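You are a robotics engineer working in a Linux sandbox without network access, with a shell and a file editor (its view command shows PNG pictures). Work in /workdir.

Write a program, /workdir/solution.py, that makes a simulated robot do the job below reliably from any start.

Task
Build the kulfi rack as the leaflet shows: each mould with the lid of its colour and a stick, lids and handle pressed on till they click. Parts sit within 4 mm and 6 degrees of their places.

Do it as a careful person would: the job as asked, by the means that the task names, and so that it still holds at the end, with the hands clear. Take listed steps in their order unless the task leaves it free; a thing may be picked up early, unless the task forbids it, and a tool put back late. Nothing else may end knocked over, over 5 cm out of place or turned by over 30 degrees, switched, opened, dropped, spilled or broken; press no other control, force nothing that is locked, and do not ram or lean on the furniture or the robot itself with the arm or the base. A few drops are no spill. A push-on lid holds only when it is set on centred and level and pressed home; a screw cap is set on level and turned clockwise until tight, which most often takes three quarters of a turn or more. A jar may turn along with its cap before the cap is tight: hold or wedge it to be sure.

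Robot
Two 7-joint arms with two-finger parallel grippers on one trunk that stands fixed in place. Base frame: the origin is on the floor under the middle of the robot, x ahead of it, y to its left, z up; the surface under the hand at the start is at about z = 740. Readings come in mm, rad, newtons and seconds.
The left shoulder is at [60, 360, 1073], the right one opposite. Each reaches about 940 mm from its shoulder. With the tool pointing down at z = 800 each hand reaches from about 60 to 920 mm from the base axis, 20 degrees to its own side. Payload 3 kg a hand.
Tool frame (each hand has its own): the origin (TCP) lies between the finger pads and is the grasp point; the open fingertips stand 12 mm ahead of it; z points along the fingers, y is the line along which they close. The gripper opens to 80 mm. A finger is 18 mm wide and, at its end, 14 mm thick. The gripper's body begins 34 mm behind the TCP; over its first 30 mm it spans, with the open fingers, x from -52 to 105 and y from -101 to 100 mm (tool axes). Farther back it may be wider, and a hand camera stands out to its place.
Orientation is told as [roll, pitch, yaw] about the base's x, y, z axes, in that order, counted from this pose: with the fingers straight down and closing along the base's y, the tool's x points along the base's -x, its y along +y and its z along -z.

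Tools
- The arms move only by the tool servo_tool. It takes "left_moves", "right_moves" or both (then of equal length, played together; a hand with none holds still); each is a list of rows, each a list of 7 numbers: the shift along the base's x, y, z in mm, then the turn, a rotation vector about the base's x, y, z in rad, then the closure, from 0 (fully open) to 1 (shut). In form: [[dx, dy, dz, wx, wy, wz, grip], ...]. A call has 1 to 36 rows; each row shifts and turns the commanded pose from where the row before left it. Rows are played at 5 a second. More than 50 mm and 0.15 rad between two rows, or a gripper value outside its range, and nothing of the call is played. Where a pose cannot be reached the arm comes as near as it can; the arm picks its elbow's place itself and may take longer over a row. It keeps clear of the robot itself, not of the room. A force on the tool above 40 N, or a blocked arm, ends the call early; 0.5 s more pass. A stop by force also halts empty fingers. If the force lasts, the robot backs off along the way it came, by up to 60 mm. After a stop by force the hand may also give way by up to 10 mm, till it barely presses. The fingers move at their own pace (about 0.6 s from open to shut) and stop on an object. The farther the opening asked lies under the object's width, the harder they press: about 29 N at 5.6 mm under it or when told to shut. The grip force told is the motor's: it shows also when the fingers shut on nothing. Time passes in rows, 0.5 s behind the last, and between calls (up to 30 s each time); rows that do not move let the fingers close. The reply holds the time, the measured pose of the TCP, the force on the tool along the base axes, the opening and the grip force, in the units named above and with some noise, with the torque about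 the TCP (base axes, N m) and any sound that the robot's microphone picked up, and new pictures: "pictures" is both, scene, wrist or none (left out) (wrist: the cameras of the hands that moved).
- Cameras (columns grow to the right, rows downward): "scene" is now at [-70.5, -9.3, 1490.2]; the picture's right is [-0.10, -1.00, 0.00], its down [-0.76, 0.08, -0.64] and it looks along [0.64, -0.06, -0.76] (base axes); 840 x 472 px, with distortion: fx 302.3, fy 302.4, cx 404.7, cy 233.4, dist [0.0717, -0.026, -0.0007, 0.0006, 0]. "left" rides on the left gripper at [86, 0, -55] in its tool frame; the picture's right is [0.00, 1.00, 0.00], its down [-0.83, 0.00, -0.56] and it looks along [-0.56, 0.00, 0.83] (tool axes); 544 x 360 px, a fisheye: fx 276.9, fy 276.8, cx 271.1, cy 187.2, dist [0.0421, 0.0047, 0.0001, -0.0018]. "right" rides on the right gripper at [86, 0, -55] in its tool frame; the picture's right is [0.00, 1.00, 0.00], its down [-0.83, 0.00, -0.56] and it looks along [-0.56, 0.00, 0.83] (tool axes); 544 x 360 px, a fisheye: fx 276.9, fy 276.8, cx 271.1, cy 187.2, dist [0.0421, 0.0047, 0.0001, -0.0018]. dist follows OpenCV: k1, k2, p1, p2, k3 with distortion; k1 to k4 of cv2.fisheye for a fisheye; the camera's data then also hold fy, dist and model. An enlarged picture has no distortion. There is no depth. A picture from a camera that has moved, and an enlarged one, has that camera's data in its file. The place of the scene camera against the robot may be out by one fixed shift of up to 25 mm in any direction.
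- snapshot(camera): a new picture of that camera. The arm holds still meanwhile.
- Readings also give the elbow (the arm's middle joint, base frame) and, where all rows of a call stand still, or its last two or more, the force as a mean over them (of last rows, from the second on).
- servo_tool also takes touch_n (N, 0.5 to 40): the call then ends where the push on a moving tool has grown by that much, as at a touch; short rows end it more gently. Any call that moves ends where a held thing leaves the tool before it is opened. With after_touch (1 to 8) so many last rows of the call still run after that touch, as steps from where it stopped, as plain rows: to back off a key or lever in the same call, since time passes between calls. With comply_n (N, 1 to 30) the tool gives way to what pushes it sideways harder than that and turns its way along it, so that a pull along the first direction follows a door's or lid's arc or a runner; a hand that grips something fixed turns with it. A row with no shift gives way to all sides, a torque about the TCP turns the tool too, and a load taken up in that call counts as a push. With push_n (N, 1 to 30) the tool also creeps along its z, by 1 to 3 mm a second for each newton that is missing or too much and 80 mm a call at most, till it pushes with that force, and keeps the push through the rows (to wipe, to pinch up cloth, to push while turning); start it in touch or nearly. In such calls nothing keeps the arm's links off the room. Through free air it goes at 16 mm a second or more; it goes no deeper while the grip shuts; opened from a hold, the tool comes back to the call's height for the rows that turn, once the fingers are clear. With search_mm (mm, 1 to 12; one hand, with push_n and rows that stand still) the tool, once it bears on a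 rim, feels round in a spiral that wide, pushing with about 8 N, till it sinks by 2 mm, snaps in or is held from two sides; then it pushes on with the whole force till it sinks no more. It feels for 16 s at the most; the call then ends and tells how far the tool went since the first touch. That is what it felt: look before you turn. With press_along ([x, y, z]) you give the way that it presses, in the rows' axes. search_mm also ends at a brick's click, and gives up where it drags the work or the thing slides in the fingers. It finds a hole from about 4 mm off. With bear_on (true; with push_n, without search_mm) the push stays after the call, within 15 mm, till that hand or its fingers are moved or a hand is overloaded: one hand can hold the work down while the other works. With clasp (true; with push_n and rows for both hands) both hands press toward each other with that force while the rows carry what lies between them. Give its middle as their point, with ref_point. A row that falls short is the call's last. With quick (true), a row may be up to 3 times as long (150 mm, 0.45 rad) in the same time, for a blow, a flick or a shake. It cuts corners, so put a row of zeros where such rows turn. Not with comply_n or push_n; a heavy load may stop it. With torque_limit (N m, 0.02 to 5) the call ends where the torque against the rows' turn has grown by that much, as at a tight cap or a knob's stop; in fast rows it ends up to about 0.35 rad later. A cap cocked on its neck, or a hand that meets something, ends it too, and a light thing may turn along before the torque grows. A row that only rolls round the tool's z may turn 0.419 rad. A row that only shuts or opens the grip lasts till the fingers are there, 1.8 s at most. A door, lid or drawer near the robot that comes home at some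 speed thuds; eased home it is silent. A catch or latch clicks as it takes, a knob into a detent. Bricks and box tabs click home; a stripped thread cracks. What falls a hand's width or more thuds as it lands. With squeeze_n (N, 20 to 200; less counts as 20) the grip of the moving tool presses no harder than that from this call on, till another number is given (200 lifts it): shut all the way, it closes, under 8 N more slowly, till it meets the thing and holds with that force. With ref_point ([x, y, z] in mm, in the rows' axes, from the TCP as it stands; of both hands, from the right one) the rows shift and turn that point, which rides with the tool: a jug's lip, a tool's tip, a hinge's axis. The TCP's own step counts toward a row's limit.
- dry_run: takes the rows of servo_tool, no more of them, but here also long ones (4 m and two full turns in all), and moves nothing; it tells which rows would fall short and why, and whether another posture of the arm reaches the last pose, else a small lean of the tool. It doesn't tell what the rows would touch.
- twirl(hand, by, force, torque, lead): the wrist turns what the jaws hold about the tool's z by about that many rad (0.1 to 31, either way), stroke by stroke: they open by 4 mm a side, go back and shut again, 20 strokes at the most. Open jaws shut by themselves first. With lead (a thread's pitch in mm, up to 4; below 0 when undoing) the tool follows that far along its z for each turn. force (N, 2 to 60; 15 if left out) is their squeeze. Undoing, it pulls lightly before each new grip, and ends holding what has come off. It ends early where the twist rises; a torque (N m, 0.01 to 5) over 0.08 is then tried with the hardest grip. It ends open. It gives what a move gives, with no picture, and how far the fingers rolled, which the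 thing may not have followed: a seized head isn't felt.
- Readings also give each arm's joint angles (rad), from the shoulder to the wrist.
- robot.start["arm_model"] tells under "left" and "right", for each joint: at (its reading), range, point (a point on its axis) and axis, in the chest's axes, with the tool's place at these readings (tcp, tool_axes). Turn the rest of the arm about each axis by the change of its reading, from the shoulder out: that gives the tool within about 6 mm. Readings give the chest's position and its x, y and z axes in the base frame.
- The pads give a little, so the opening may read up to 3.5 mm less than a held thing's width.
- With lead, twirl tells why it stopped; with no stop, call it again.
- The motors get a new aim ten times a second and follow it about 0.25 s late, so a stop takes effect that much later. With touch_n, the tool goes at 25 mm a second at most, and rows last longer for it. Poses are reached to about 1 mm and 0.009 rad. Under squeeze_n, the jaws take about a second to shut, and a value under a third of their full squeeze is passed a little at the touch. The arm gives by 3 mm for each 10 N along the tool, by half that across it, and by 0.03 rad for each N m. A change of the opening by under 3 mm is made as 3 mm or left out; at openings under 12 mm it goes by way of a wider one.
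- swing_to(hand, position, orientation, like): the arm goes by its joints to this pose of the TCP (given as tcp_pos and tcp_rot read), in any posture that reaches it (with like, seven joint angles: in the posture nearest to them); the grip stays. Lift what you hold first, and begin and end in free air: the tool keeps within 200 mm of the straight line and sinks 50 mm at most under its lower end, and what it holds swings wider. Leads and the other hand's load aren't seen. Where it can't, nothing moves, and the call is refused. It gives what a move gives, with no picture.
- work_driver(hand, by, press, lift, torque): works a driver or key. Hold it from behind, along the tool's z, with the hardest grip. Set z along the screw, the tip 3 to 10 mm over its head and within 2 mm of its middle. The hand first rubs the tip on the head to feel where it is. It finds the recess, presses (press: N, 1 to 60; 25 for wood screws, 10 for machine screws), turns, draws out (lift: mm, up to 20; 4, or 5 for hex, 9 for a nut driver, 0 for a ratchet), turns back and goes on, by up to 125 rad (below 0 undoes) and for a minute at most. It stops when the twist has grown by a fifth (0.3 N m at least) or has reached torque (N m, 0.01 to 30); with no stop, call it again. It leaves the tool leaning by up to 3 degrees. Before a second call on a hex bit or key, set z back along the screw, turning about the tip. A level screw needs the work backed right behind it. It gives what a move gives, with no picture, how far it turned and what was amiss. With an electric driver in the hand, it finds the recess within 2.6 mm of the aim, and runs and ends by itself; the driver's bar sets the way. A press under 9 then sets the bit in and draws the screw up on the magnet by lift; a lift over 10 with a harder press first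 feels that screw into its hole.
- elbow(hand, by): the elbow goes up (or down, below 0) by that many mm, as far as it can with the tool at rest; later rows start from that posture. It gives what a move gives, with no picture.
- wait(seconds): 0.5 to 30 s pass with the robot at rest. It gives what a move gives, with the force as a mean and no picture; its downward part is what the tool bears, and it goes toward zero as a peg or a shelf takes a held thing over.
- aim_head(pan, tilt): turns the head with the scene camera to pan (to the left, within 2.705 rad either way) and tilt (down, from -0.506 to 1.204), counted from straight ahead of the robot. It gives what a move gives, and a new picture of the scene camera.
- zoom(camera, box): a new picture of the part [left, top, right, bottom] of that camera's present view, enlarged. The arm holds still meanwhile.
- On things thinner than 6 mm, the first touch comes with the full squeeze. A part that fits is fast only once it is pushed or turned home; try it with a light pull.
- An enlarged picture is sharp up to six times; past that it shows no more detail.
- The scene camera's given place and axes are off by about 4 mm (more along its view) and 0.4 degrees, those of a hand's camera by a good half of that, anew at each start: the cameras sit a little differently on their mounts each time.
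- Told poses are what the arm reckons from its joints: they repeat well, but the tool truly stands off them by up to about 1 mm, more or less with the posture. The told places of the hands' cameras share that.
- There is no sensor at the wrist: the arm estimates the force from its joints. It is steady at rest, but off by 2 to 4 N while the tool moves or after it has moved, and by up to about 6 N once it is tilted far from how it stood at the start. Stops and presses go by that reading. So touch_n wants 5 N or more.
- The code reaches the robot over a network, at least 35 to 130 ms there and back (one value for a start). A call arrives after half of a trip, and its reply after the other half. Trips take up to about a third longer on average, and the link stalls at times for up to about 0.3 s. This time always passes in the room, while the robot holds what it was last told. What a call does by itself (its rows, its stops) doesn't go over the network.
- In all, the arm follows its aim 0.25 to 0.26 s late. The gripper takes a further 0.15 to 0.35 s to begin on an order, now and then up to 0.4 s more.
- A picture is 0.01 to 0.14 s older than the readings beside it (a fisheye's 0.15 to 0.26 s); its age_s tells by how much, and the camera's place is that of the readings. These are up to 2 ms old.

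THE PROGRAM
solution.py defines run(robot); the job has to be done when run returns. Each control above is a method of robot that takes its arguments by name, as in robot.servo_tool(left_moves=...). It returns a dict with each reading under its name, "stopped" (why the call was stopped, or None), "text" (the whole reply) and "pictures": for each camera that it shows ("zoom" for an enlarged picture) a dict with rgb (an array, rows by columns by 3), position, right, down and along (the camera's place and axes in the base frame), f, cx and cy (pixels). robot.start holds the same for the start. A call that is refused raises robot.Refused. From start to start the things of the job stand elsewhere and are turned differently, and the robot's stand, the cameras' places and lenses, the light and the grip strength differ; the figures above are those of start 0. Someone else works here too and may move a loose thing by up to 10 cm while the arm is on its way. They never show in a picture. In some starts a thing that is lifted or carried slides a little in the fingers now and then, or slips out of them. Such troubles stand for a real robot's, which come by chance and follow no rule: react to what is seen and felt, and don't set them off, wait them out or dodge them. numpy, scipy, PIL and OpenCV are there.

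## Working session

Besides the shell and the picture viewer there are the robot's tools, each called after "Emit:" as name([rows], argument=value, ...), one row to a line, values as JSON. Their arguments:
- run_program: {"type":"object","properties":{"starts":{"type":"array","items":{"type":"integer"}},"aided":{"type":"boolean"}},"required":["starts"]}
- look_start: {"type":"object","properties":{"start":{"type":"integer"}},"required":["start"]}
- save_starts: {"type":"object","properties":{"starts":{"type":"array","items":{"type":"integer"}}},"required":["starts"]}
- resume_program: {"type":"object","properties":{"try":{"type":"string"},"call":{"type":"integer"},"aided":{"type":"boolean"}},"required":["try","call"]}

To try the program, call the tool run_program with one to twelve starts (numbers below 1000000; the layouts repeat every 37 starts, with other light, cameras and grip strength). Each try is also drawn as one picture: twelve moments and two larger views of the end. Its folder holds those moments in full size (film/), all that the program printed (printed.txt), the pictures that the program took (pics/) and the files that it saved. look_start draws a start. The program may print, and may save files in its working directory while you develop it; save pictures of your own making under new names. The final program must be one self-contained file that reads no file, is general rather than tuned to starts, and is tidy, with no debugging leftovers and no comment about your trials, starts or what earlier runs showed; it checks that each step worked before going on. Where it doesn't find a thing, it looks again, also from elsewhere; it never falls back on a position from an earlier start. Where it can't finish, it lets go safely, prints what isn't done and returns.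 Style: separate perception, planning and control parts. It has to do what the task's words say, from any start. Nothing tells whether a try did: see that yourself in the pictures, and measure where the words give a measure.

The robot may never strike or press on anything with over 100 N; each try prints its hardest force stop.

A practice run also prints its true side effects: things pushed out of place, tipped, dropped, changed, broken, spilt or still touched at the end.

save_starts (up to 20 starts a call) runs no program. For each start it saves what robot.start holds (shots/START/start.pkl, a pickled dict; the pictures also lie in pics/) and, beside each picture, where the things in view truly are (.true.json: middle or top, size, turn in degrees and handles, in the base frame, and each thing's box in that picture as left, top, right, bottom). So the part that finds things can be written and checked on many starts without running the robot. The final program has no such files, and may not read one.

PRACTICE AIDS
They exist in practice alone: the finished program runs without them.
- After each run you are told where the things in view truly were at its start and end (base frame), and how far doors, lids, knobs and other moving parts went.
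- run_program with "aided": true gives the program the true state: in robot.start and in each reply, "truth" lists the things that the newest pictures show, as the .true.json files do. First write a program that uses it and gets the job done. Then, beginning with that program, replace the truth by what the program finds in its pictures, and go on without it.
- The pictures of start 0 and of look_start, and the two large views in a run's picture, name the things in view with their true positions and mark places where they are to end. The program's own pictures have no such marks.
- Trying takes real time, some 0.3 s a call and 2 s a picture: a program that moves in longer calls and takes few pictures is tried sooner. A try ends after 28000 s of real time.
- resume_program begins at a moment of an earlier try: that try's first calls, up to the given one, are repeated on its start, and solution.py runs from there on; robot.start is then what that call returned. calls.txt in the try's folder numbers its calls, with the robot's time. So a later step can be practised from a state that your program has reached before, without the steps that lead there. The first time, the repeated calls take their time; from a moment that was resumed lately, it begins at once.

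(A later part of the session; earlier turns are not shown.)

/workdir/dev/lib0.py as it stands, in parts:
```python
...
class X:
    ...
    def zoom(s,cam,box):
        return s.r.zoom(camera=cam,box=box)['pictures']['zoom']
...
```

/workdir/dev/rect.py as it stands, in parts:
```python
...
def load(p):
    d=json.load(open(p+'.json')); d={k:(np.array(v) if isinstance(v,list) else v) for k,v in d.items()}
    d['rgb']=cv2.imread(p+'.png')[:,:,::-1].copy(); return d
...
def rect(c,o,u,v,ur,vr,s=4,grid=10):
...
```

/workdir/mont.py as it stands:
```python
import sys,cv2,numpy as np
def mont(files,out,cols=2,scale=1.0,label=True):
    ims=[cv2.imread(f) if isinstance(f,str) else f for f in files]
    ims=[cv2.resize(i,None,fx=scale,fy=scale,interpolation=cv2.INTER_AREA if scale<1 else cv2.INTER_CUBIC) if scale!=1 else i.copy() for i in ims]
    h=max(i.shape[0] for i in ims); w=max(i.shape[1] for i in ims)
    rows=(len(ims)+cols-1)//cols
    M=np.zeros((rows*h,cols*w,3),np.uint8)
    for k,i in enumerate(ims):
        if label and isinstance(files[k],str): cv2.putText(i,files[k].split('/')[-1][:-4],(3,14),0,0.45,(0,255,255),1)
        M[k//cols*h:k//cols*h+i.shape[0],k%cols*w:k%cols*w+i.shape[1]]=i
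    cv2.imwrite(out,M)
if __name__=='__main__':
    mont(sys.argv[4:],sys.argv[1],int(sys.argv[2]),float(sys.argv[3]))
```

```bash
cd /workdir; sed -n 2,23p runs/006_start5/printed.txt; ls runs/006_start5/pics | grep png | tr '\n' ' '; python3 - <<'E'
import sys,glob; sys.path.insert(0,'dev')
from rect import *; from mont import mont
F=[f[:-4] for f in sorted(glob.glob('runs/006_start5/pics/*zoom.png'))]
def ax(d): a=np.radians(d); return np.array([np.cos(a),np.sin(a),0]),np.array([-np.sin(a),np.cos(a),0])
Z=[0,0,1]
def side(f,o,ur,vr,s):
    c=load(f); d=np.array(o)-c['position']; u=np.array([d[1],-d[0],0]); u/=np.linalg.norm(u); print(f,c['position'],c['f'])
    return rect(c,[o[0],o[1],0],u,Z,ur,vr,s)
a=side(F[0],[610,-167,0],(-25,25),(735,825),8)
b=rect(load(F[1]),[650,-203,0],[0,-1,0],Z,(-70,70),(735,885),4.8)
c=side(F[2],[534,-182,0],(-30,30),(715,775),8)
u,v=ax(-100)
d=rect(load(F[3]),np.array([420,25,0])+42*v,u,Z,(-150,150),(735,885),4)
mont([np.hstack([a,b[:720],np.vstack([c,np.zeros((240,480,3),np.uint8)])]),d],'pics/a.png',1)
mont([f+'.png' for f in F[3:]],'pics/b.png',4,0.8)
E
```

```text
right go [ 450 -100 1000] err [-0.3 -0.3 -0.7] [-0.003  0.     0.   ] F [1.6, 0.7, 1.8] gap 80.1 None 4.3
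[0, 0, 0, 0, 0, 0, 0] 1 [450.1, -100.4, 999.7] [0.0, 0.0, 0.0] [0.276, -0.148, 0.309, 2.429, 0.059, 0.853, 0.543] [1.3, 0.0, 1.6] 5.0
[0, 0, 0, 0, 0, 0, 0] 1 [450.1, -100.4, 999.7] [0.0, 0.0, 0.0] [0.276, -0.148, 0.309, 2.429, 0.059, 0.853, 0.541] [1.2, 0.0, 1.6] 5.8
[0, 0, 0, 0, 0, 0, 0] 1 [450.1, -100.4, 999.7] [0.0, 0.0, 0.0] [0.276, -0.148, 0.309, 2.429, 0.059, 0.853, 0.541] [1.2, 0.1, 1.5] 6.5
[0.3, 0, 0, 0, 0, 0, 0] 1 [450.1, -100.4, 999.7] [0.0, 0.0, 0.0] [0.276, -0.148, 0.309, 2.429, 0.059, 0.853, 0.541] [1.2, 0.1, 1.6] 7.3
[0.3, 0, 0, 0, 0, 0, 0] 1 [450.1, -100.4, 999.7] [0.0, 0.0, 0.0] [0.276, -0.148, 0.309, 2.429, 0.059, 0.853, 0.541] [1.3, 0.0, 1.6] 8.0
[0.3, 0, 0, 0, 0, 0, 0] 1 [450.1, -100.4, 999.7] [0.0, 0.0, 0.0] [0.276, -0.148, 0.309, 2.429, 0.059, 0.853, 0.541] [1.3, 0.0, 1.5] 8.8
[0.3, 0, 0, 0, 0, 0, 0] 1 [451.1, -100.4, 999.7] [0.0, 0.0, 0.0] [0.276, -0.145, 0.309, 2.428, 0.058, 0.855, 0.541] [1.3, 0.0, 1.1] 9.5
[0.3, 0, 0, 0, 0, 0, 0] 1 [450.9, -100.4, 999.6] [0.0, 0.0, 0.0] [0.276, -0.145, 0.309, 2.428, 0.058, 0.855, 0.541] [1.3, -0.1, 1.0] 10.3
[0.3, 0, 0, 0, 0, 0, 0] 1 [451.0, -100.4, 999.6] [0.0, 0.0, 0.0] [0.276, -0.145, 0.309, 2.428, 0.058, 0.855, 0.541] [1.3, -0.1, 1.0] 11.0
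[0, 0.3, 0, 0, 0, 0, 0] 1 [451.0, -100.4, 999.6] [0.0, 0.0, 0.0] [0.276, -0.145, 0.309, 2.428, 0.058, 0.855, 0.541] [1.3, -0.1, 1.1] 11.8
[0, 0.3, 0, 0, 0, 0, 0] 1 [451.0, -100.4, 999.6] [0.0, 0.0, 0.0] [0.276, -0.145, 0.309, 2.428, 0.058, 0.855, 0.541] [1.3, -0.1, 1.0] 12.6
[0, 0.3, 0, 0, 0, 0, 0] 1 [451.0, -99.3, 999.9] [0.0, 0.0, 0.002] [0.276, -0.143, 0.309, 2.426, 0.058, 0.855, 0.545] [0.8, -0.3, 1.7] 13.3
[0, 0.3, 0, 0, 0, 0, 0] 1 [451.1, -99.3, 999.8] [0.0, 0.0, 0.0] [0.276, -0.143, 0.309, 2.426, 0.058, 0.855, 0.545] [0.7, -0.3, 1.7] 14.1
[0, 0.3, 0, 0, 0, 0, 0] 1 [451.1, -99.3, 999.8] [0.0, 0.0, 0.0] [0.276, -0.143, 0.309, 2.426, 0.058, 0.855, 0.545] [0.8, -0.3, 1.7] 14.9
[0, 0.3, 0, 0, 0, 0, 0] 1 [451.2, -98.4, 999.9] [0.0, 0.0, 0.002] [0.278, -0.141, 0.311, 2.424, 0.058, 0.855, 0.546] [0.6, 0.2, 1.6] 15.6
[0, -1, 0, 0, 0, 0, 0] 4 [451.2, -99.4, 999.8] [0.0, 0.0, 0.0] [0.276, -0.143, 0.309, 2.426, 0.058, 0.855, 0.545] [0.3, 0.6, 0.8] 17.0
[0, -1, 0, 0, 0, 0, 0] 4 [451.1, -100.3, 1000.0] [0.0, 0.0, 0.0] [0.276, -0.145, 0.309, 2.428, 0.058, 0.855, 0.541] [0.4, 0.7, 0.8] 18.3
[0, -1, 0, 0, 0, 0, 0] 4 [451.2, -101.6, 999.8] [0.0, 0.0, 0.0] [0.274, -0.147, 0.307, 2.428, 0.059, 0.855, 0.539] [0.3, 0.8, 0.5] 19.7
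[0, -1, 0, 0, 0, 0, 0] 4 [451.1, -102.4, 999.9] [0.0, 0.0, 0.0] [0.274, -0.148, 0.305, 2.429, 0.059, 0.855, 0.538] [0.2, 0.7, 0.7] 21.0
[0, 0, -2, 0, 0, 0, 0] 3 [451.1, -102.3, 994.4] [0.0, 0.0, 0.0] [0.274, -0.14, 0.307, 2.436, 0.056, 0.84, 0.539] [-0.2, 1.3, 1.2] 22.2
[0, 0, -2, 0, 0, 0, 0] 3 [450.9, -102.3, 987.7] [0.0, 0.002, 0.0] [0.272, -0.127, 0.309, 2.443, 0.052, 0.822, 0.543] [-0.6, 0.1, 0.4] 23.4
000_left.png 000_right.png 000_scene.png 039_zoom.png 040_zoom.png 041_zoom.png 047_zoom.png 048_zoom.png 054_zoom.png 059_zoom.png 061_left.png runs/006_start5/pics/039_zoom [ 400.2 -203.5  832.4] 1301.1
runs/006_start5/pics/041_zoom [ 400.5 -204.   832.7] 1308.2
```

View /workdir/pics/a.png

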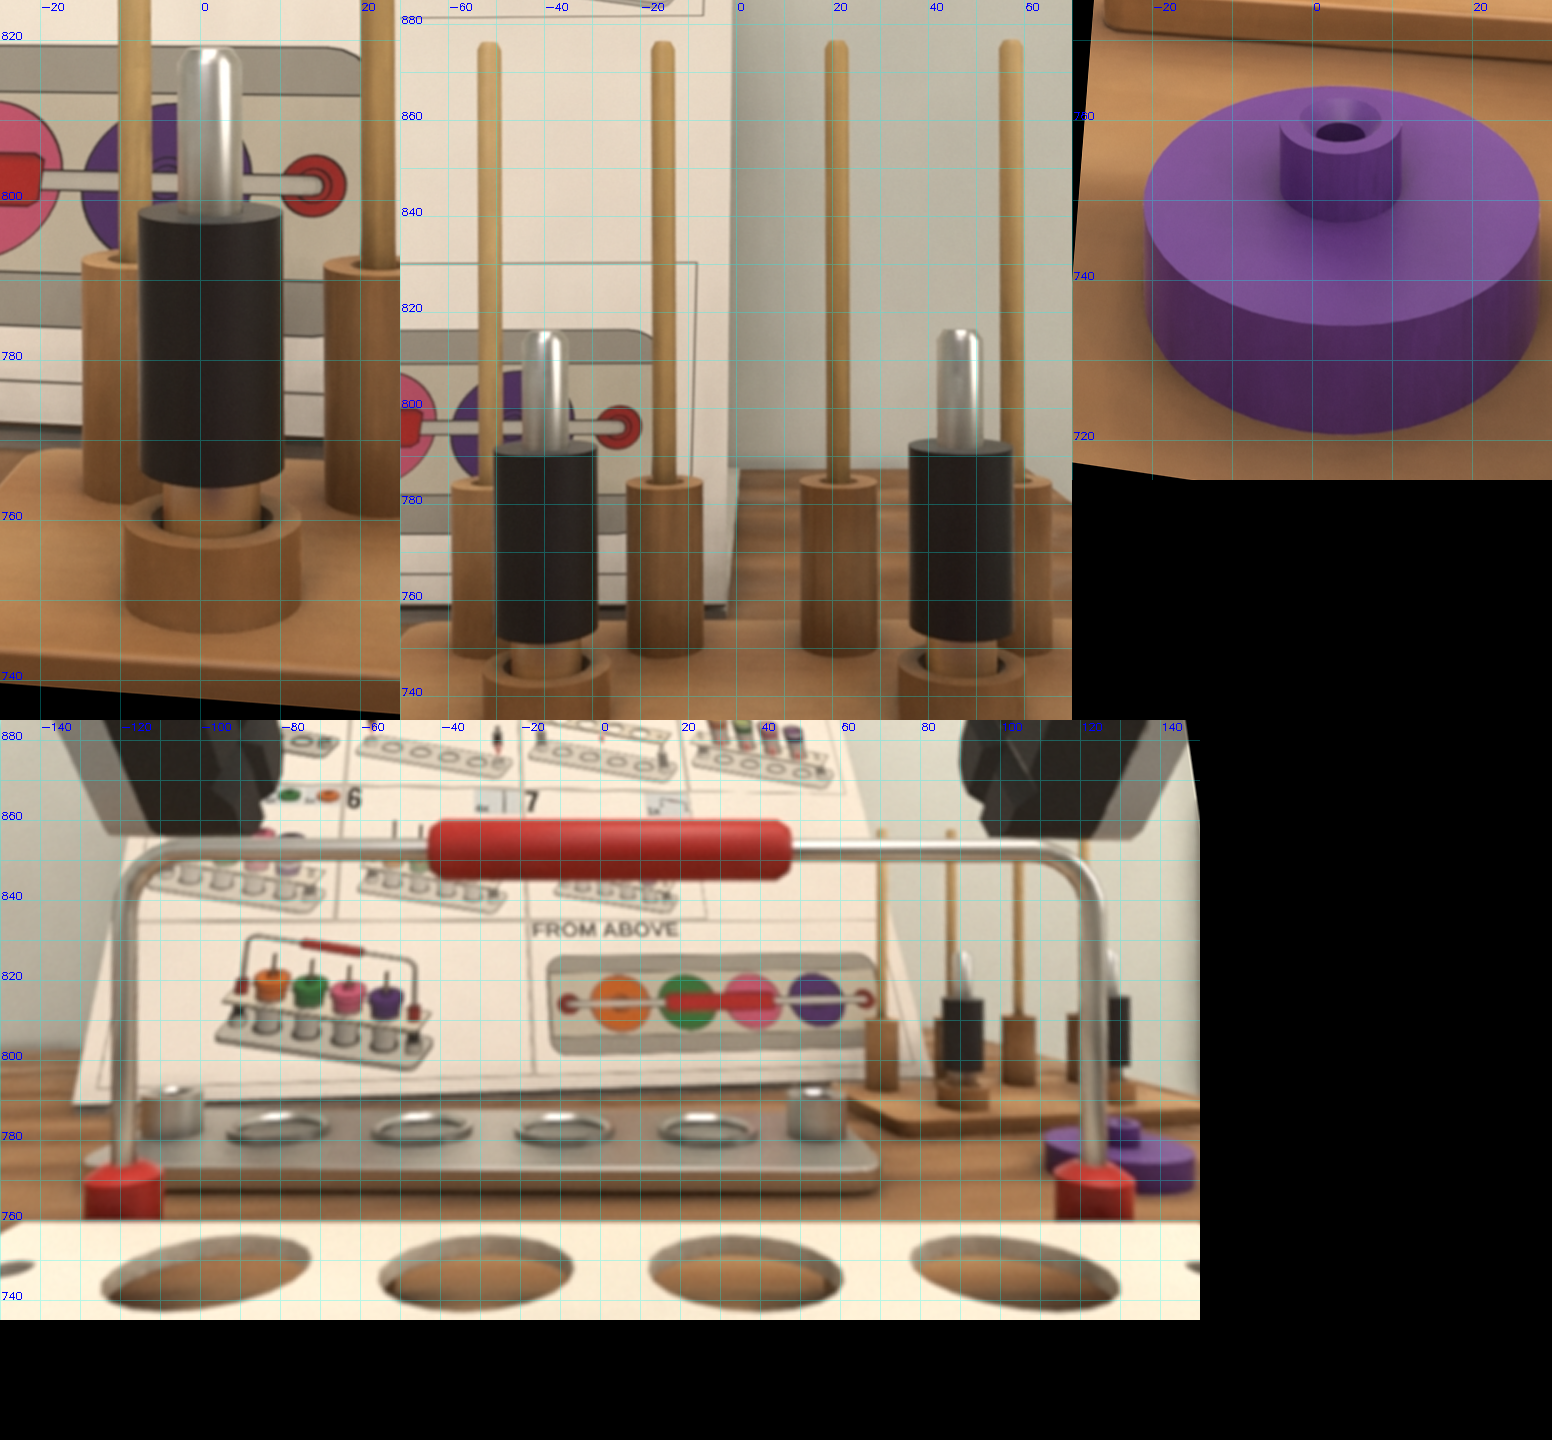

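View /workdir/pics/b.png

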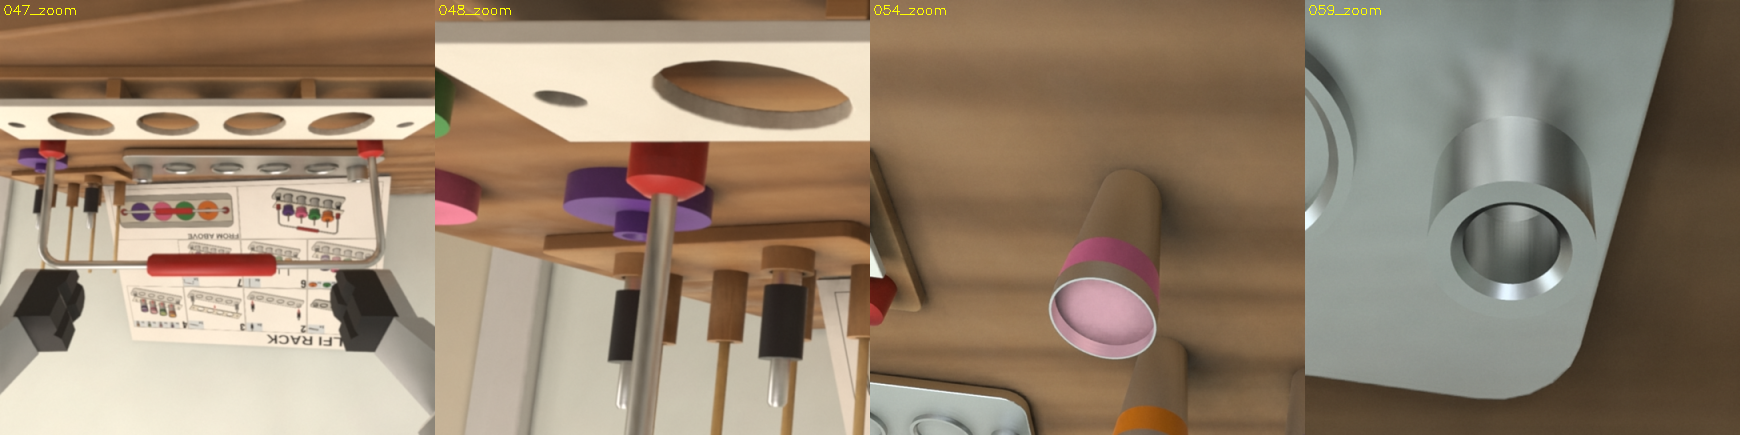

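```bash
cd /workdir; cat > dev/lib1.py <<'E'
import numpy as np, json, pickle, cv2
from scipy.spatial.transform import Rotation as Rot
R0=np.diag([-1.,1,-1])
def rpy2R(r): return Rot.from_euler('xyz',r).as_matrix()@R0
def toolR(yaw,pitch=0,roll=0): return Rot.from_euler('xyz',np.radians([roll,pitch,yaw])).as_matrix()@R0
class A:
    def __init__(s,robot,h):
        s.r=robot; s.h=h; s.last=robot.start; s.g=1-s.last[h+'_finger_gap']/80; s.g=min(1,max(0,s.g)); s.p,s.R=s.pose(); s.n=1
    def pose(s): return np.array(s.last[s.h+'_tcp_pos']),rpy2R(s.last[s.h+'_tcp_rot'])
    def rows(s,rows,tag='',**kw):
        s.last=s.r.servo_tool(**{s.h+'_moves':rows},**kw); h=s.h
        for r in rows:
            s.p=s.p+r[:3]; s.R=Rot.from_rotvec(r[3:6]).as_matrix()@s.R
        p1,R1=s.pose(); e=p1-s.p
        extra=[l for l in s.last['text'].split('\n') if not l.startswith(('left','right','time_s','chest','head'))]
        print(f"{s.last['time_s']:.1f}",h,tag,p1,'err',np.round(e,1),np.round(Rot.from_matrix(R1@s.R.T).as_rotvec(),3),'F',s.last[h+'_wrist_force'],'gap',s.last[h+'_finger_gap'],s.last[h+'_finger_force'],s.last['stopped'],extra)
        if s.last['stopped'] or np.linalg.norm(e)>2 or 'push_n' in kw: s.n=0
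        s.n=min(s.n+1,6); s.p=s.p+e/s.n; s.R=Rot.from_rotvec(Rot.from_matrix(R1@s.R.T).as_rotvec()/s.n).as_matrix()@s.R
        return s.last
    def go(s,p,R=None,gap=None,step=40,hold=0,tag='go',**kw):
        if R is None: R=s.R
        if gap is not None: s.g=1-gap/80
        d=np.array(p)-s.p; w=Rot.from_matrix(R@s.R.T).as_rotvec()
        n=int(max(1,np.ceil(np.linalg.norm(d)/step),np.ceil(np.linalg.norm(w)/0.13)))
        return s.rows([[*map(float,d/n),*map(float,w/n),s.g]]*n+[[0,0,0,0,0,0,s.g]]*hold,tag,**kw)
    def by(s,d,**kw): return s.go(s.p+d,**kw)
    def grip(s,gap,n=4,**kw):
        s.g=1-gap/80; return s.rows([[0,0,0,0,0,0,s.g]]*n,'grip',**kw)
    def zoom(s,P,half):
        p,R=s.pose(); c=p+R@np.array([86,0,-55.]); A=R@np.array([[0,1,0],[-0.8276,0,-0.5613],[-0.5613,0,0.8276]]).T
        q=(np.array(P)-c)@A; r=np.hypot(q[0],q[1]); t=np.arctan2(r,q[2]); t*=1+0.042*t*t
        u,v=271+277*t*q[0]/r,187+277*t*q[1]/r
        return s.r.zoom(camera=s.h,box=[int(max(0,u-half)),int(max(0,v-half)),int(min(544,u+half)),int(min(360,v+half))])
def ax(d): a=np.radians(d); return np.array([np.cos(a),np.sin(a),0]),np.array([-np.sin(a),np.cos(a),0])
Z=np.array([0,0,1.])
E
cat dev/lib1.py - > solution.py <<'E'
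def run(robot):
    L=A(robot,'left'); R=A(robot,'right')
    L.go([400,450,1100])
    # fingertip length
    R.go([470,-225,850],toolR(0),gap=0); R.go([470,-225,760]); R.go([470,-225,735],step=2,touch_n=6); R.by([0,0,100])
    u,v=ax(-101); B=np.array([590,39,0.])
    for post,sg in (([610,-167],-1),([610,-239],1)):
        P=np.array([*post,783.])
        R.go(P+[-20,0,60],toolR(0,-28),gap=40); R.zoom(P,70)
        R.go(P,step=15); R.grip(0); R.zoom(P,70)
        R.by([0,0,30],step=10); R.by([-30,0,110])
        T=B+sg*122*u+785*Z
        R.go(T+140*Z,toolR(79,-28)); R.go(T+25*Z); R.zoom(T-15*Z,70)
        R.go(T-3*Z,step=3,touch_n=8); R.zoom(T-15*Z,70)
        R.grip(40); R.by([0,0,140])
        R.go([560,-200,930],toolR(0,-28))
    u2,v2=ax(-100); D=np.array([420,25,0.])
    R.go(D+900*Z,toolR(-10,-15),gap=36)
    R.go(D+800*Z); R.zoom(D+765*Z,100)
    R.go(D+763*Z,step=5,touch_n=8); R.grip(0,pictures='wrist')
    R.by([0,0,15],step=5); R.by([-15,0,130],pictures='both')
    R.go(B+910*Z,toolR(-11,-15)); R.go(B+830*Z,pictures='both')
    R.go(B+798*Z,step=3,touch_n=8,pictures='both')
    R.grip(36); R.by([0,0,130],pictures='both')
E
```

```text
(no output)
```

Emit:
run_program(starts=[5])

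```text
start 5: the program ran to its end; ended at 68 s after 47 calls; force stops 0; side effects: none; picture: runs/007_start5/film.png
truly, at the start (base frame, mm): kulfi rack base middle [590.0, 39.0, 753.0], turned -101.0 degrees; rack post middle [610.0, -167.0, 782.0], turned -90.0 degrees; rack post middle [610.0, -239.0, 782.0], turned -90.0 degrees; holed deck middle [420.0, 25.0, 762.0], turned -100.0 degrees; orange kulfi mould middle [545.0, 275.0, 782.0], turned -52.0 degrees; bamboo stick middle [650.0, -149.0, 810.0], turned -90.0 degrees; green kulfi mould middle [651.0, 323.0, 782.0], turned 30.0 degrees; bamboo stick middle [650.0, -185.0, 810.0], turned -90.0 degrees; pink kulfi mould middle [444.0, 277.0, 782.0], turned 163.0 degrees; bamboo stick middle [650.0, -221.0, 810.0], turned -90.0 degrees; purple kulfi mould middle [568.0, 365.0, 782.0], turned 117.0 degrees; bamboo stick middle [650.0, -257.0, 810.0], turned -90.0 degrees; orange mould lid middle [403.0, -259.0, 749.0], turned -142.0 degrees; green mould lid middle [425.0, -186.0, 749.0], turned -95.0 degrees; pink mould lid middle [509.0, -259.0, 749.0], turned 146.0 degrees; purple mould lid middle [534.0, -182.0, 749.0], turned 18.0 degrees
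truly, at the end (base frame, mm): kulfi rack base middle [590.0, 39.0, 753.0], turned -101.0 degrees; rack post middle [612.0, 159.0, 784.0], turned -10.0 degrees; rack post middle [567.0, -81.0, 784.0], turned -12.0 degrees; holed deck middle [589.0, 39.0, 800.0], turned -101.0 degrees; orange kulfi mould middle [545.0, 275.0, 782.0], turned -52.0 degrees; bamboo stick middle [652.0, -153.0, 811.0], turned -91.0 degrees; green kulfi mould middle [651.0, 323.0, 782.0], turned 30.0 degrees; bamboo stick middle [651.0, -187.0, 810.0], turned -90.0 degrees; pink kulfi mould middle [444.0, 277.0, 782.0], turned 163.0 degrees; bamboo stick middle [651.0, -223.0, 810.0], turned -90.0 degrees; purple kulfi mould middle [568.0, 365.0, 782.0], turned 117.0 degrees; bamboo stick middle [650.0, -259.0, 810.0], turned -90.0 degrees; orange mould lid middle [403.0, -259.0, 749.0], turned -142.0 degrees; green mould lid middle [425.0, -186.0, 749.0], turned -95.0 degrees; pink mould lid middle [509.0, -259.0, 749.0], turned 146.0 degrees; purple mould lid middle [534.0, -182.0, 749.0], turned 18.0 degrees
0.001 -0.   ] F [-0.3, 1.4, 0.6] gap 18.0 33.2 None []
36.5 right go [ 580.7 -238.5  922.4] err [ 0.6  0.8 -0.7] [ 0.    -0.     0.001] F [-0.9, 2.4, 1.5] gap 18.0 33.2 None []
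40.0 right go [566.9 -80.7 925.1] err [0.2 0.1 0.1] [ 0.002 -0.002 -0.005] F [1.3, 1.2, 2.5] gap 18.0 33.7 None []
41.1 right go [566.5 -81.  810. ] err [-0.2 -0.2 -0. ] [ 0.001 -0.004 -0.003] F [0.6, 1.4, 2.0] gap 18.0 32.4 None []
43.8 right go [567.  -80.5 785. ] err [0.3 0.3 3. ] [ 0.002 -0.003 -0.002] F [-1.8, 0.0, 8.3] gap 18.0 33.1 None []
46.0 right grip [567.  -80.5 785. ] err [0. 0. 0.] [-0.001  0.002 -0.001] F [-0.1, 0.6, 0.1] gap 40.0 0.1 None []
47.4 right go [567.2 -81.7 922.3] err [ 0.2 -1.2 -2.7] [-0.003 -0.    -0.001] F [-1.2, 1.6, -0.8] gap 40.0 0.0 None []
50.3 right go [ 559.6 -200.   930.4] err [-0.4 -0.   0.4] [ 0.    -0.007  0.005] F [-0.5, 3.4, 1.0] gap 40.0 0.1 None []
52.2 right go [418.8  25.2 899.7] err [-1.2  0.2 -0.3] [-0.003  0.002 -0.002] F [-0.6, 2.0, -0.3] gap 36.0 0.0 None []
53.4 right go [419.8  25.  799.5] err [-0.2  0.  -0.5] [ 0.001  0.001 -0.001] F [-2.0, 1.0, 0.2] gap 36.0 0.0 None []
55.6 right go [419.9  24.5 762.5] err [-0.1 -0.5 -0.5] [-0.001  0.001 -0.   ] F [-1.2, 1.8, 1.0] gap 36.0 0.1 None []
57.3 right grip [419.9  24.6 762.7] err [-0.1 -0.3 -0.2] [-0.001  0.001 -0.   ] F [-1.2, 2.1, 1.1] gap 14.1 32.9 None []
58.5 right go [419.6  24.5 777.6] err [-0.4 -0.3 -0.3] [-0.001  0.001 -0.   ] F [-2.2, 1.7, 1.6] gap 14.1 32.9 None []
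59.8 right go [404.6  24.9 907.9] err [-0.3  0.1  0.1] [-0.     0.003 -0.   ] F [-0.5, 2.1, -0.7] gap 14.1 32.8 None []
61.4 right go [590.   38.1 910.2] err [ 0.  -0.9  0.2] [-0.    -0.001  0.002] F [0.1, 1.2, 1.4] gap 13.9 33.4 None []
62.6 right go [588.8  39.2 829.6] err [-1.2  0.2 -0.4] [ 0.001 -0.003  0.002] F [-1.1, 4.0, 0.7] gap 13.9 33.0 None []
64.1 right go [589.7  38.7 822. ] err [-0.3 -0.3 24. ] [-0.    -0.    -0.001] F [0.7, 2.1, 1.0] gap 13.9 33.5 stopped in row 5 (right hand): the force on the tool changed by as much as was asked; the commanded pose now lies on the row's line, as far along as the tool got ["stopped in row 5 (right hand): the force on the tool changed by as much as was asked; the commanded pose now lies on the row's line, as far along as the tool got"]
66.3 right grip [589.6  38.9 822. ] err [-0.1  0.2  0. ] [-0.     0.     0.002] F [0.9, 2.2, 1.7] gap 36.0 0.1 None []
67.6 right go [589.9  38.8 952.6] err [0.2 0.  0.6] [0.    0.    0.001] F [1.4, 4.1, 2.5] gap 36.0 0.0 None []
```

```bash
cd /workdir; head -26 runs/007_start5/printed.txt | cut -c1-170; P=runs/007_start5/pics; ls $P | grep png | tr '\n' ' '; python3 mont.py pics/a.png 4 0.7 $(ls $P/*zoom.png | sed -n '1,4p;7,9p') $(ls $P/*right.png | tail -5)
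```

```text
2.5 left go [ 400.1  450.  1099.2] err [ 0.1  0.  -0.8] [-0.002 -0.002 -0.   ] F [0.6, 0.9, 0.4] gap 80.1 0.0 None []
4.5 right go [ 469.2 -224.6  850.1] err [-0.8  0.4  0.1] [-0.002  0.002  0.   ] F [-0.5, 1.0, 0.9] gap 0.0 25.5 None []
5.6 right go [ 470.3 -225.2  759.3] err [ 0.3 -0.2 -0.7] [-0.001  0.003  0.   ] F [-0.2, 1.8, 1.5] gap 0.0 26.2 None []
7.4 right go [ 470.4 -225.   752.2] err [ 0.4 -0.  17.2] [-0.001  0.002  0.   ] F [0.7, 2.2, 1.5] gap 0.0 25.8 stopped in row 6 (right hand): the force on the tool change
8.6 right go [ 469.5 -226.1  851.6] err [-0.9 -1.1 -0.6] [-0.    -0.002 -0.002] F [-1.6, 2.3, -0.4] gap 0.0 25.2 None []
9.9 right go [ 589.6 -168.   843.6] err [-0.4 -1.   0.6] [ 0.002 -0.002 -0.004] F [-1.6, 1.6, 2.4] gap 40.0 0.1 None []
11.6 right go [ 609.9 -166.8  783.3] err [-0.1  0.2  0.3] [-0.001 -0.001  0.001] F [-2.7, 1.9, 1.2] gap 40.0 0.1 None []
13.3 right grip [ 610.4 -166.4  783.2] err [0.4 0.6 0.1] [-0.    -0.     0.001] F [-1.8, 2.5, 0.6] gap 18.0 32.4 None []
14.6 right go [ 610.4 -166.6  813.5] err [0.3 0.2 0.4] [-0.    -0.     0.001] F [-0.6, 1.8, 0.7] gap 18.0 32.9 None []
15.7 right go [ 579.2 -167.5  922.8] err [-0.9 -0.7 -0.4] [-0.002 -0.    -0.   ] F [-1.2, 4.4, -0.6] gap 18.0 33.2 None []
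18.5 right go [613.4 159.1 925.7] err [0.1 0.3 0.7] [0.    0.001 0.001] F [0.6, 0.5, -0.1] gap 18.0 33.1 None []
19.8 right go [612.8 158.7 809.8] err [-0.5 -0.1 -0.2] [ 0.002 -0.002  0.006] F [1.1, 2.0, 1.4] gap 18.0 33.3 None []
22.7 right go [612.9 159.3 785.2] err [-0.4  0.5  3.2] [ 0.002 -0.002  0.005] F [-0.2, 1.1, 3.0] gap 18.0 33.0 stopped in row 10 (right hand): the force on the tool chang
24.5 right grip [612.9 159.3 785.2] err [0. 0. 0.] [ 0.  0. -0.] F [-0.2, 1.2, 3.0] gap 40.0 0.0 None []
25.9 right go [613.3 159.  925.4] err [ 0.4 -0.3  0.2] [ 0.  0. -0.] F [-0.2, 0.2, 2.6] gap 40.0 0.0 None []
28.8 right go [ 560.2 -201.   929.3] err [ 0.2 -1.  -0.7] [0.004 0.004 0.   ] F [-0.1, 3.7, 0.8] gap 40.0 0.0 None []
30.0 right go [ 590.5 -239.1  843. ] err [ 0.5 -0.1 -0. ] [ 0.006 -0.002  0.003] F [-2.2, 2.1, 0.7] gap 40.0 0.0 None []
31.6 right go [ 610.1 -239.8  783.3] err [ 0.1 -0.8  0.3] [ 0.003 -0.001  0.002] F [-1.6, 3.7, 1.2] gap 40.0 0.1 None []
33.4 right grip [ 610.4 -239.4  783. ] err [ 0.4 -0.3 -0.1] [ 0.003 -0.001 -0.001] F [-1.5, 3.2, 1.2] gap 18.0 33.2 None []
34.6 right go [ 610.1 -239.9  813.1] err [ 0.  -0.7  0.1] [ 0.002 -0.001 -0.   ] F [-0.3, 1.4, 0.6] gap 18.0 33.2 None []
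36.5 right go [ 580.7 -238.5  922.4] err [ 0.6  0.8 -0.7] [ 0.    -0.     0.001] F [-0.9, 2.4, 1.5] gap 18.0 33.2 None []
40.0 right go [566.9 -80.7 925.1] err [0.2 0.1 0.1] [ 0.002 -0.002 -0.005] F [1.3, 1.2, 2.5] gap 18.0 33.7 None []
41.1 right go [566.5 -81.  810. ] err [-0.2 -0.2 -0. ] [ 0.001 -0.004 -0.003] F [0.6, 1.4, 2.0] gap 18.0 32.4 None []
43.8 right go [567.  -80.5 785. ] err [0.3 0.3 3. ] [ 0.002 -0.003 -0.002] F [-1.8, 0.0, 8.3] gap 18.0 33.1 None []
46.0 right grip [567.  -80.5 785. ] err [0. 0. 0.] [-0.001  0.002 -0.001] F [-0.1, 0.6, 0.1] gap 40.0 0.1 None []
47.4 right go [567.2 -81.7 922.3] err [ 0.2 -1.2 -2.7] [-0.003 -0.    -0.001] F [-1.2, 1.6, -0.8] gap 40.0 0.0 None []
000_left.png 000_right.png 000_scene.png 008_zoom.png 012_zoom.png 018_zoom.png 020_zoom.png 027_zoom.png 030_zoom.png 036_zoom.png 039_zoom.png 046_zoom.png 049_right.png 051_right.png 051_scene.png 053_right.png 053_scene.png 054_right.png 054_scene.png 056_right.png 056_scene.png 
```

View /workdir/pics/a.png

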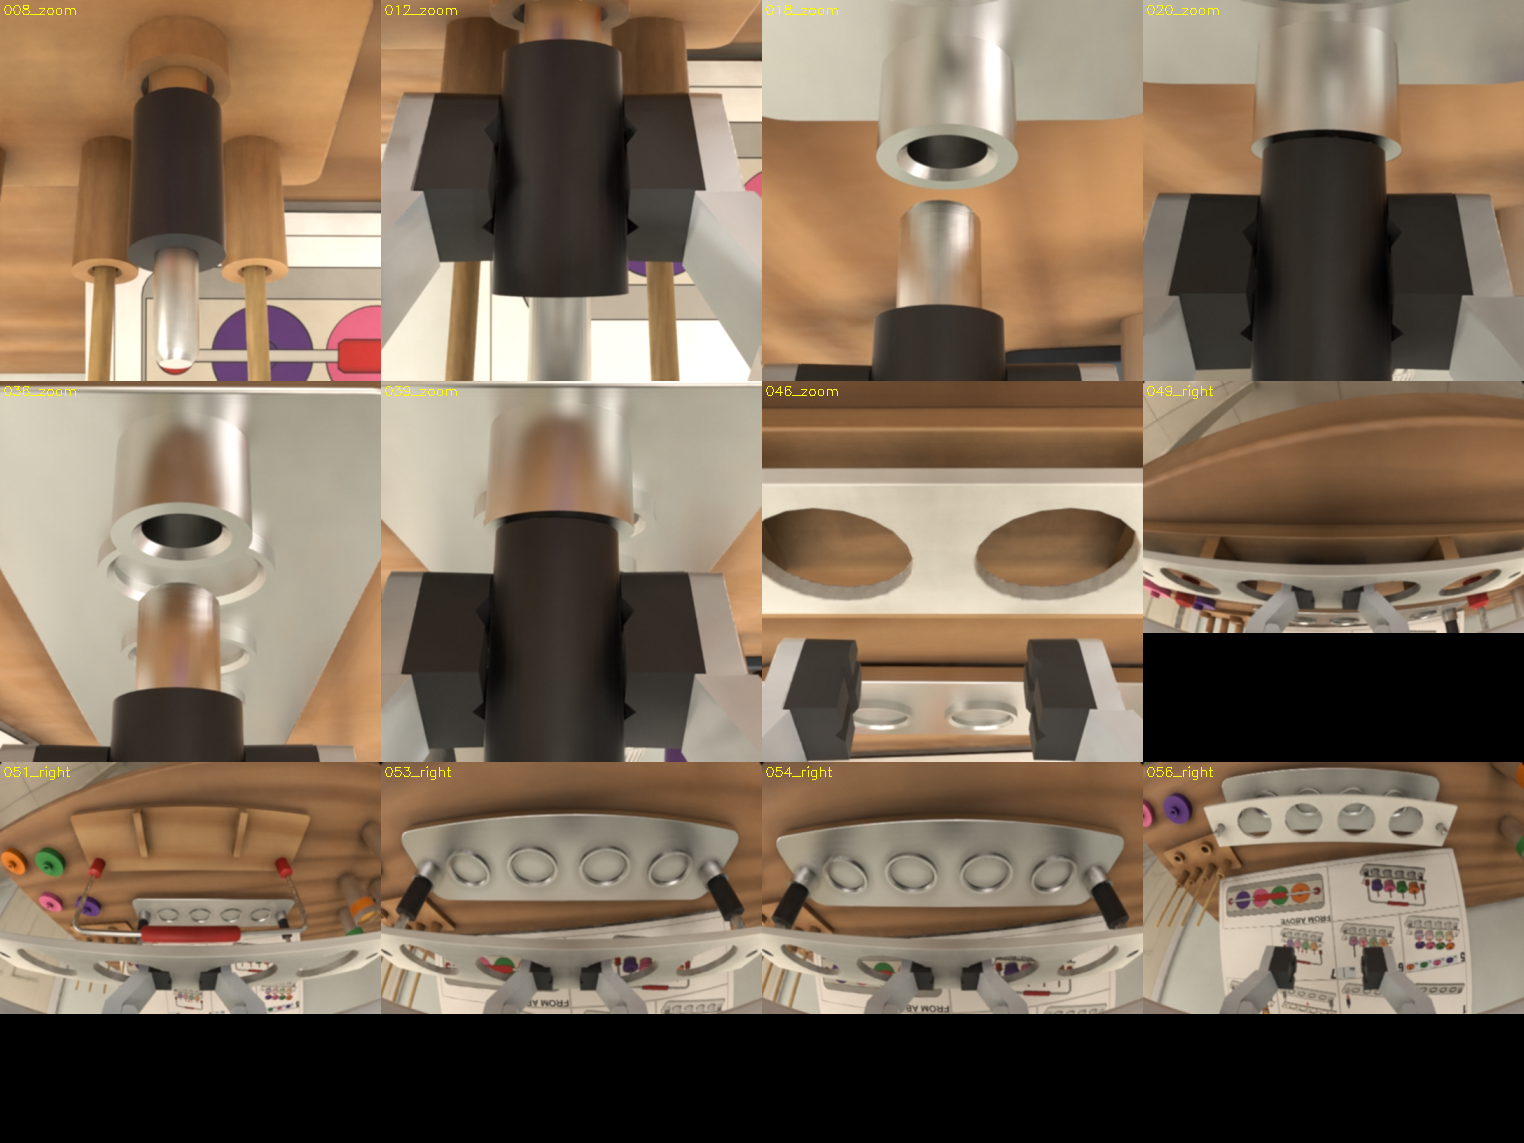

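```bash
cd /workdir; cat dev/lib1.py - > solution.py <<'E'
def run(robot):
    L=A(robot,'left'); R=A(robot,'right')
    R.go([540,-203,930],toolR(0,-20),gap=80); R.zoom([650,-203,810],90)
    R.go([400,-450,1100],toolR(0))
    u,v=ax(-101); B=np.array([589.5,39,0.])
    for m,k in (([568,365],81),([444,277],27),([651,323],-27),([545,275],-81)):
        P=np.array([*m,812.])
        L.go(P+130*Z,toolR(-60),gap=65); L.go(P+50*Z)
        if k==81: L.zoom(P,110)
        L.go(P,step=15); L.grip(0); L.by([0,0,130])
        if k==81: L.zoom(P+100*Z,110)
        T=B+k*u+822*Z
        L.go(T+130*Z,toolR(-101)); L.go(T+75*Z)
        if k==81: L.zoom(T,110)
        L.go(T-3*Z,step=5,touch_n=8); L.grip(60); L.by([0,0,130])
    L.go([400,450,1100],toolR(0),gap=80)
    for i,(m,k) in enumerate((([534,-182],81),([509,-259],27),([425,-186],-27),([403,-259],-81))):
        P=np.array([*m,753.5])
        R.go(P+170*Z,toolR(30),gap=70); R.go(P+50*Z)
        if k==81: R.zoom(P,110)
        R.go(P,step=15); R.grip(0); R.by([0,0,170])
        if k==81: R.zoom(P+170*Z,110)
        T=B+k*u+840*Z
        R.go(T+100*Z,toolR(79)); R.go(T+20*Z); R.zoom(T,110)
        R.go(T-10*Z,step=2,touch_n=6); R.zoom(T,110)
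        for j in range(8):
            r=R.by([0,0,-1.5],step=1,hold=2,touch_n=25)
            if 'click' in r['text'] or r['right_wrist_force'][2]>25: break
        R.zoom(T,110)
        R.grip(65); R.by([0,0,100])
E
```

```text
(no output)
```

Emit:
resume_program(try="007_start5", call=47)

```text
start 5: the program ran to its end; ended at 266 s after 133 calls; force stops 0; side effects: ku mould0 on the floor; picture: runs/008_start5/film.png
truly, at the start (base frame, mm): kulfi rack base middle [590.0, 39.0, 753.0], turned -101.0 degrees; rack post middle [610.0, -167.0, 782.0], turned -90.0 degrees; rack post middle [610.0, -239.0, 782.0], turned -90.0 degrees; holed deck middle [420.0, 25.0, 762.0], turned -100.0 degrees; orange kulfi mould middle [545.0, 275.0, 782.0], turned -52.0 degrees; bamboo stick middle [650.0, -149.0, 810.0], turned -90.0 degrees; green kulfi mould middle [651.0, 323.0, 782.0], turned 30.0 degrees; bamboo stick middle [650.0, -185.0, 810.0], turned -90.0 degrees; pink kulfi mould middle [444.0, 277.0, 782.0], turned 163.0 degrees; bamboo stick middle [650.0, -221.0, 810.0], turned -90.0 degrees; purple kulfi mould middle [568.0, 365.0, 782.0], turned 117.0 degrees; bamboo stick middle [650.0, -257.0, 810.0], turned -90.0 degrees; orange mould lid middle [403.0, -259.0, 749.0], turned -142.0 degrees; green mould lid middle [425.0, -186.0, 749.0], turned -95.0 degrees; pink mould lid middle [509.0, -259.0, 749.0], turned 146.0 degrees; purple mould lid middle [534.0, -182.0, 749.0], turned 18.0 degrees
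truly, at the end (base frame, mm): kulfi rack base middle [590.0, 39.0, 753.0], turned -101.0 degrees; rack post middle [613.0, 159.0, 784.0], turned -11.0 degrees; rack post middle [567.0, -81.0, 784.0], turned -12.0 degrees; holed deck middle [589.0, 39.0, 800.0], turned -101.0 degrees; orange kulfi mould middle [-785.0, 20.0, 18.0], turned 176.0 degrees; bamboo stick middle [652.0, -153.0, 811.0], turned -91.0 degrees; green kulfi mould middle [594.0, 66.0, 792.0], turned -11.0 degrees; bamboo stick middle [651.0, -187.0, 810.0], turned -90.0 degrees; pink kulfi mould middle [584.0, 13.0, 792.0], turned 122.0 degrees; bamboo stick middle [651.0, -223.0, 810.0], turned -90.0 degrees; purple kulfi mould middle [574.0, -40.0, 792.0], turned 81.0 degrees; bamboo stick middle [650.0, -259.0, 810.0], turned -90.0 degrees; orange mould lid middle [606.0, 118.0, 812.0], turned -93.0 degrees; green mould lid middle [594.0, 66.0, 838.0], turned -44.0 degrees; pink mould lid middle [584.0, 13.0, 838.0], turned -165.0 degrees; purple mould lid middle [574.0, -40.0, 837.0], turned 70.0 degrees
595.5  66.1 841.7] err [-0.3  0.3  1.3] [ 0.002 -0.002 -0.001] F [-0.7, 0.2, 13.8] gap 46.9 33.1 None []
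234.4 right grip [595.6  66.  841.2] err [-0.   0.1  0.2] [-0.001 -0.001 -0.   ] F [0.0, 0.8, 1.8] gap 64.9 0.1 None []
235.5 right go [594.5  65.  934.5] err [-1.1 -1.  -6.6] [ 0.001 -0.001 -0.   ] F [0.6, 1.7, 2.1] gap 64.9 0.1 None []
238.2 right go [ 403.8 -258.9  923.4] err [ 0.8  0.1 -0.1] [0.002 0.003 0.001] F [-0.3, 2.6, 0.8] gap 70.0 0.1 None []
239.3 right go [ 404.1 -259.   803.7] err [ 1.1 -0.   0.2] [0.001 0.005 0.001] F [0.0, 0.7, 0.8] gap 70.0 0.0 None []
240.7 right go [ 403.4 -259.   753.3] err [ 0.4 -0.  -0.2] [0.001 0.003 0.   ] F [-2.3, 2.6, 1.3] gap 70.0 0.0 None []
242.7 right grip [ 403.3 -259.1  753.4] err [ 0.2 -0.1 -0.1] [0.001 0.003 0.   ] F [-2.3, 2.5, 1.2] gap 47.1 32.6 None []
244.2 right go [ 402.5 -259.2  923.6] err [-0.6 -0.2  0.2] [0.    0.002 0.   ] F [-0.3, 3.3, 1.2] gap 47.1 33.4 None []
247.0 right go [605.6 118.4 939.9] err [ 0.6 -0.1 -0.1] [-0.005 -0.001  0.002] F [-0.9, 1.2, 1.8] gap 47.1 32.6 None []
247.9 right go [605.5 118.4 860.1] err [ 0.5 -0.1  0.1] [-0.002 -0.003 -0.   ] F [-1.0, 2.9, 2.2] gap 47.1 33.0 None []
251.8 right go [605.4 118.5 829.6] err [ 0.4 -0.  -0.4] [-0.003 -0.    -0.   ] F [-1.1, 1.6, 1.1] gap 47.1 32.6 None []
253.2 right go [605.5 118.6 827.9] err [ 0.5  0.1 -0.5] [-0.003 -0.    -0.   ] F [-0.7, 1.8, 1.5] gap 47.1 32.7 None []
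254.5 right go [605.4 118.5 826.5] err [ 0.3 -0.  -0.3] [-0.002 -0.    -0.   ] F [-0.8, 1.6, 2.1] gap 47.1 33.2 None []
255.9 right go [605.3 118.4 824.9] err [ 0.1 -0.1 -0.4] [-0.002 -0.    -0.   ] F [-0.4, 1.5, 2.6] gap 47.1 33.1 None []
257.2 right go [605.6 118.5 822.9] err [ 0.4 -0.  -0.8] [-0.002 -0.    -0.   ] F [-0.2, 1.7, 2.7] gap 47.1 32.5 None []
258.6 right go [605.7 118.6 821.4] err [ 0.4  0.1 -0.7] [-0.001 -0.    -0.   ] F [-0.1, 0.6, 3.0] gap 47.1 32.6 None []
259.9 right go [605.5 118.7 820. ] err [ 0.2  0.2 -0.5] [-0.001 -0.    -0.   ] F [0.4, 0.8, 3.4] gap 47.1 32.8 None []
261.3 right go [605.7 118.5 818.6] err [ 0.3 -0.  -0.3] [-0.001 -0.    -0.   ] F [0.5, 0.3, 3.4] gap 47.1 33.0 None []
262.7 right go [605.6 118.7 816.3] err [ 0.2  0.2 -1. ] [-0.001 -0.    -0.   ] F [-0.1, -0.3, 3.3] gap 47.1 32.8 None []
264.5 right grip [605.6 118.7 816.4] err [ 0.2  0.1 -0.8] [-0.001 -0.    -0.   ] F [-0.2, -0.2, 3.4] gap 65.1 0.1 None []
265.6 right go [605.7 118.  916.5] err [ 0.2 -0.6 -0.5] [-0.001 -0.    -0.   ] F [0.5, 0.9, 0.9] gap 65.1 0.0 None []
```

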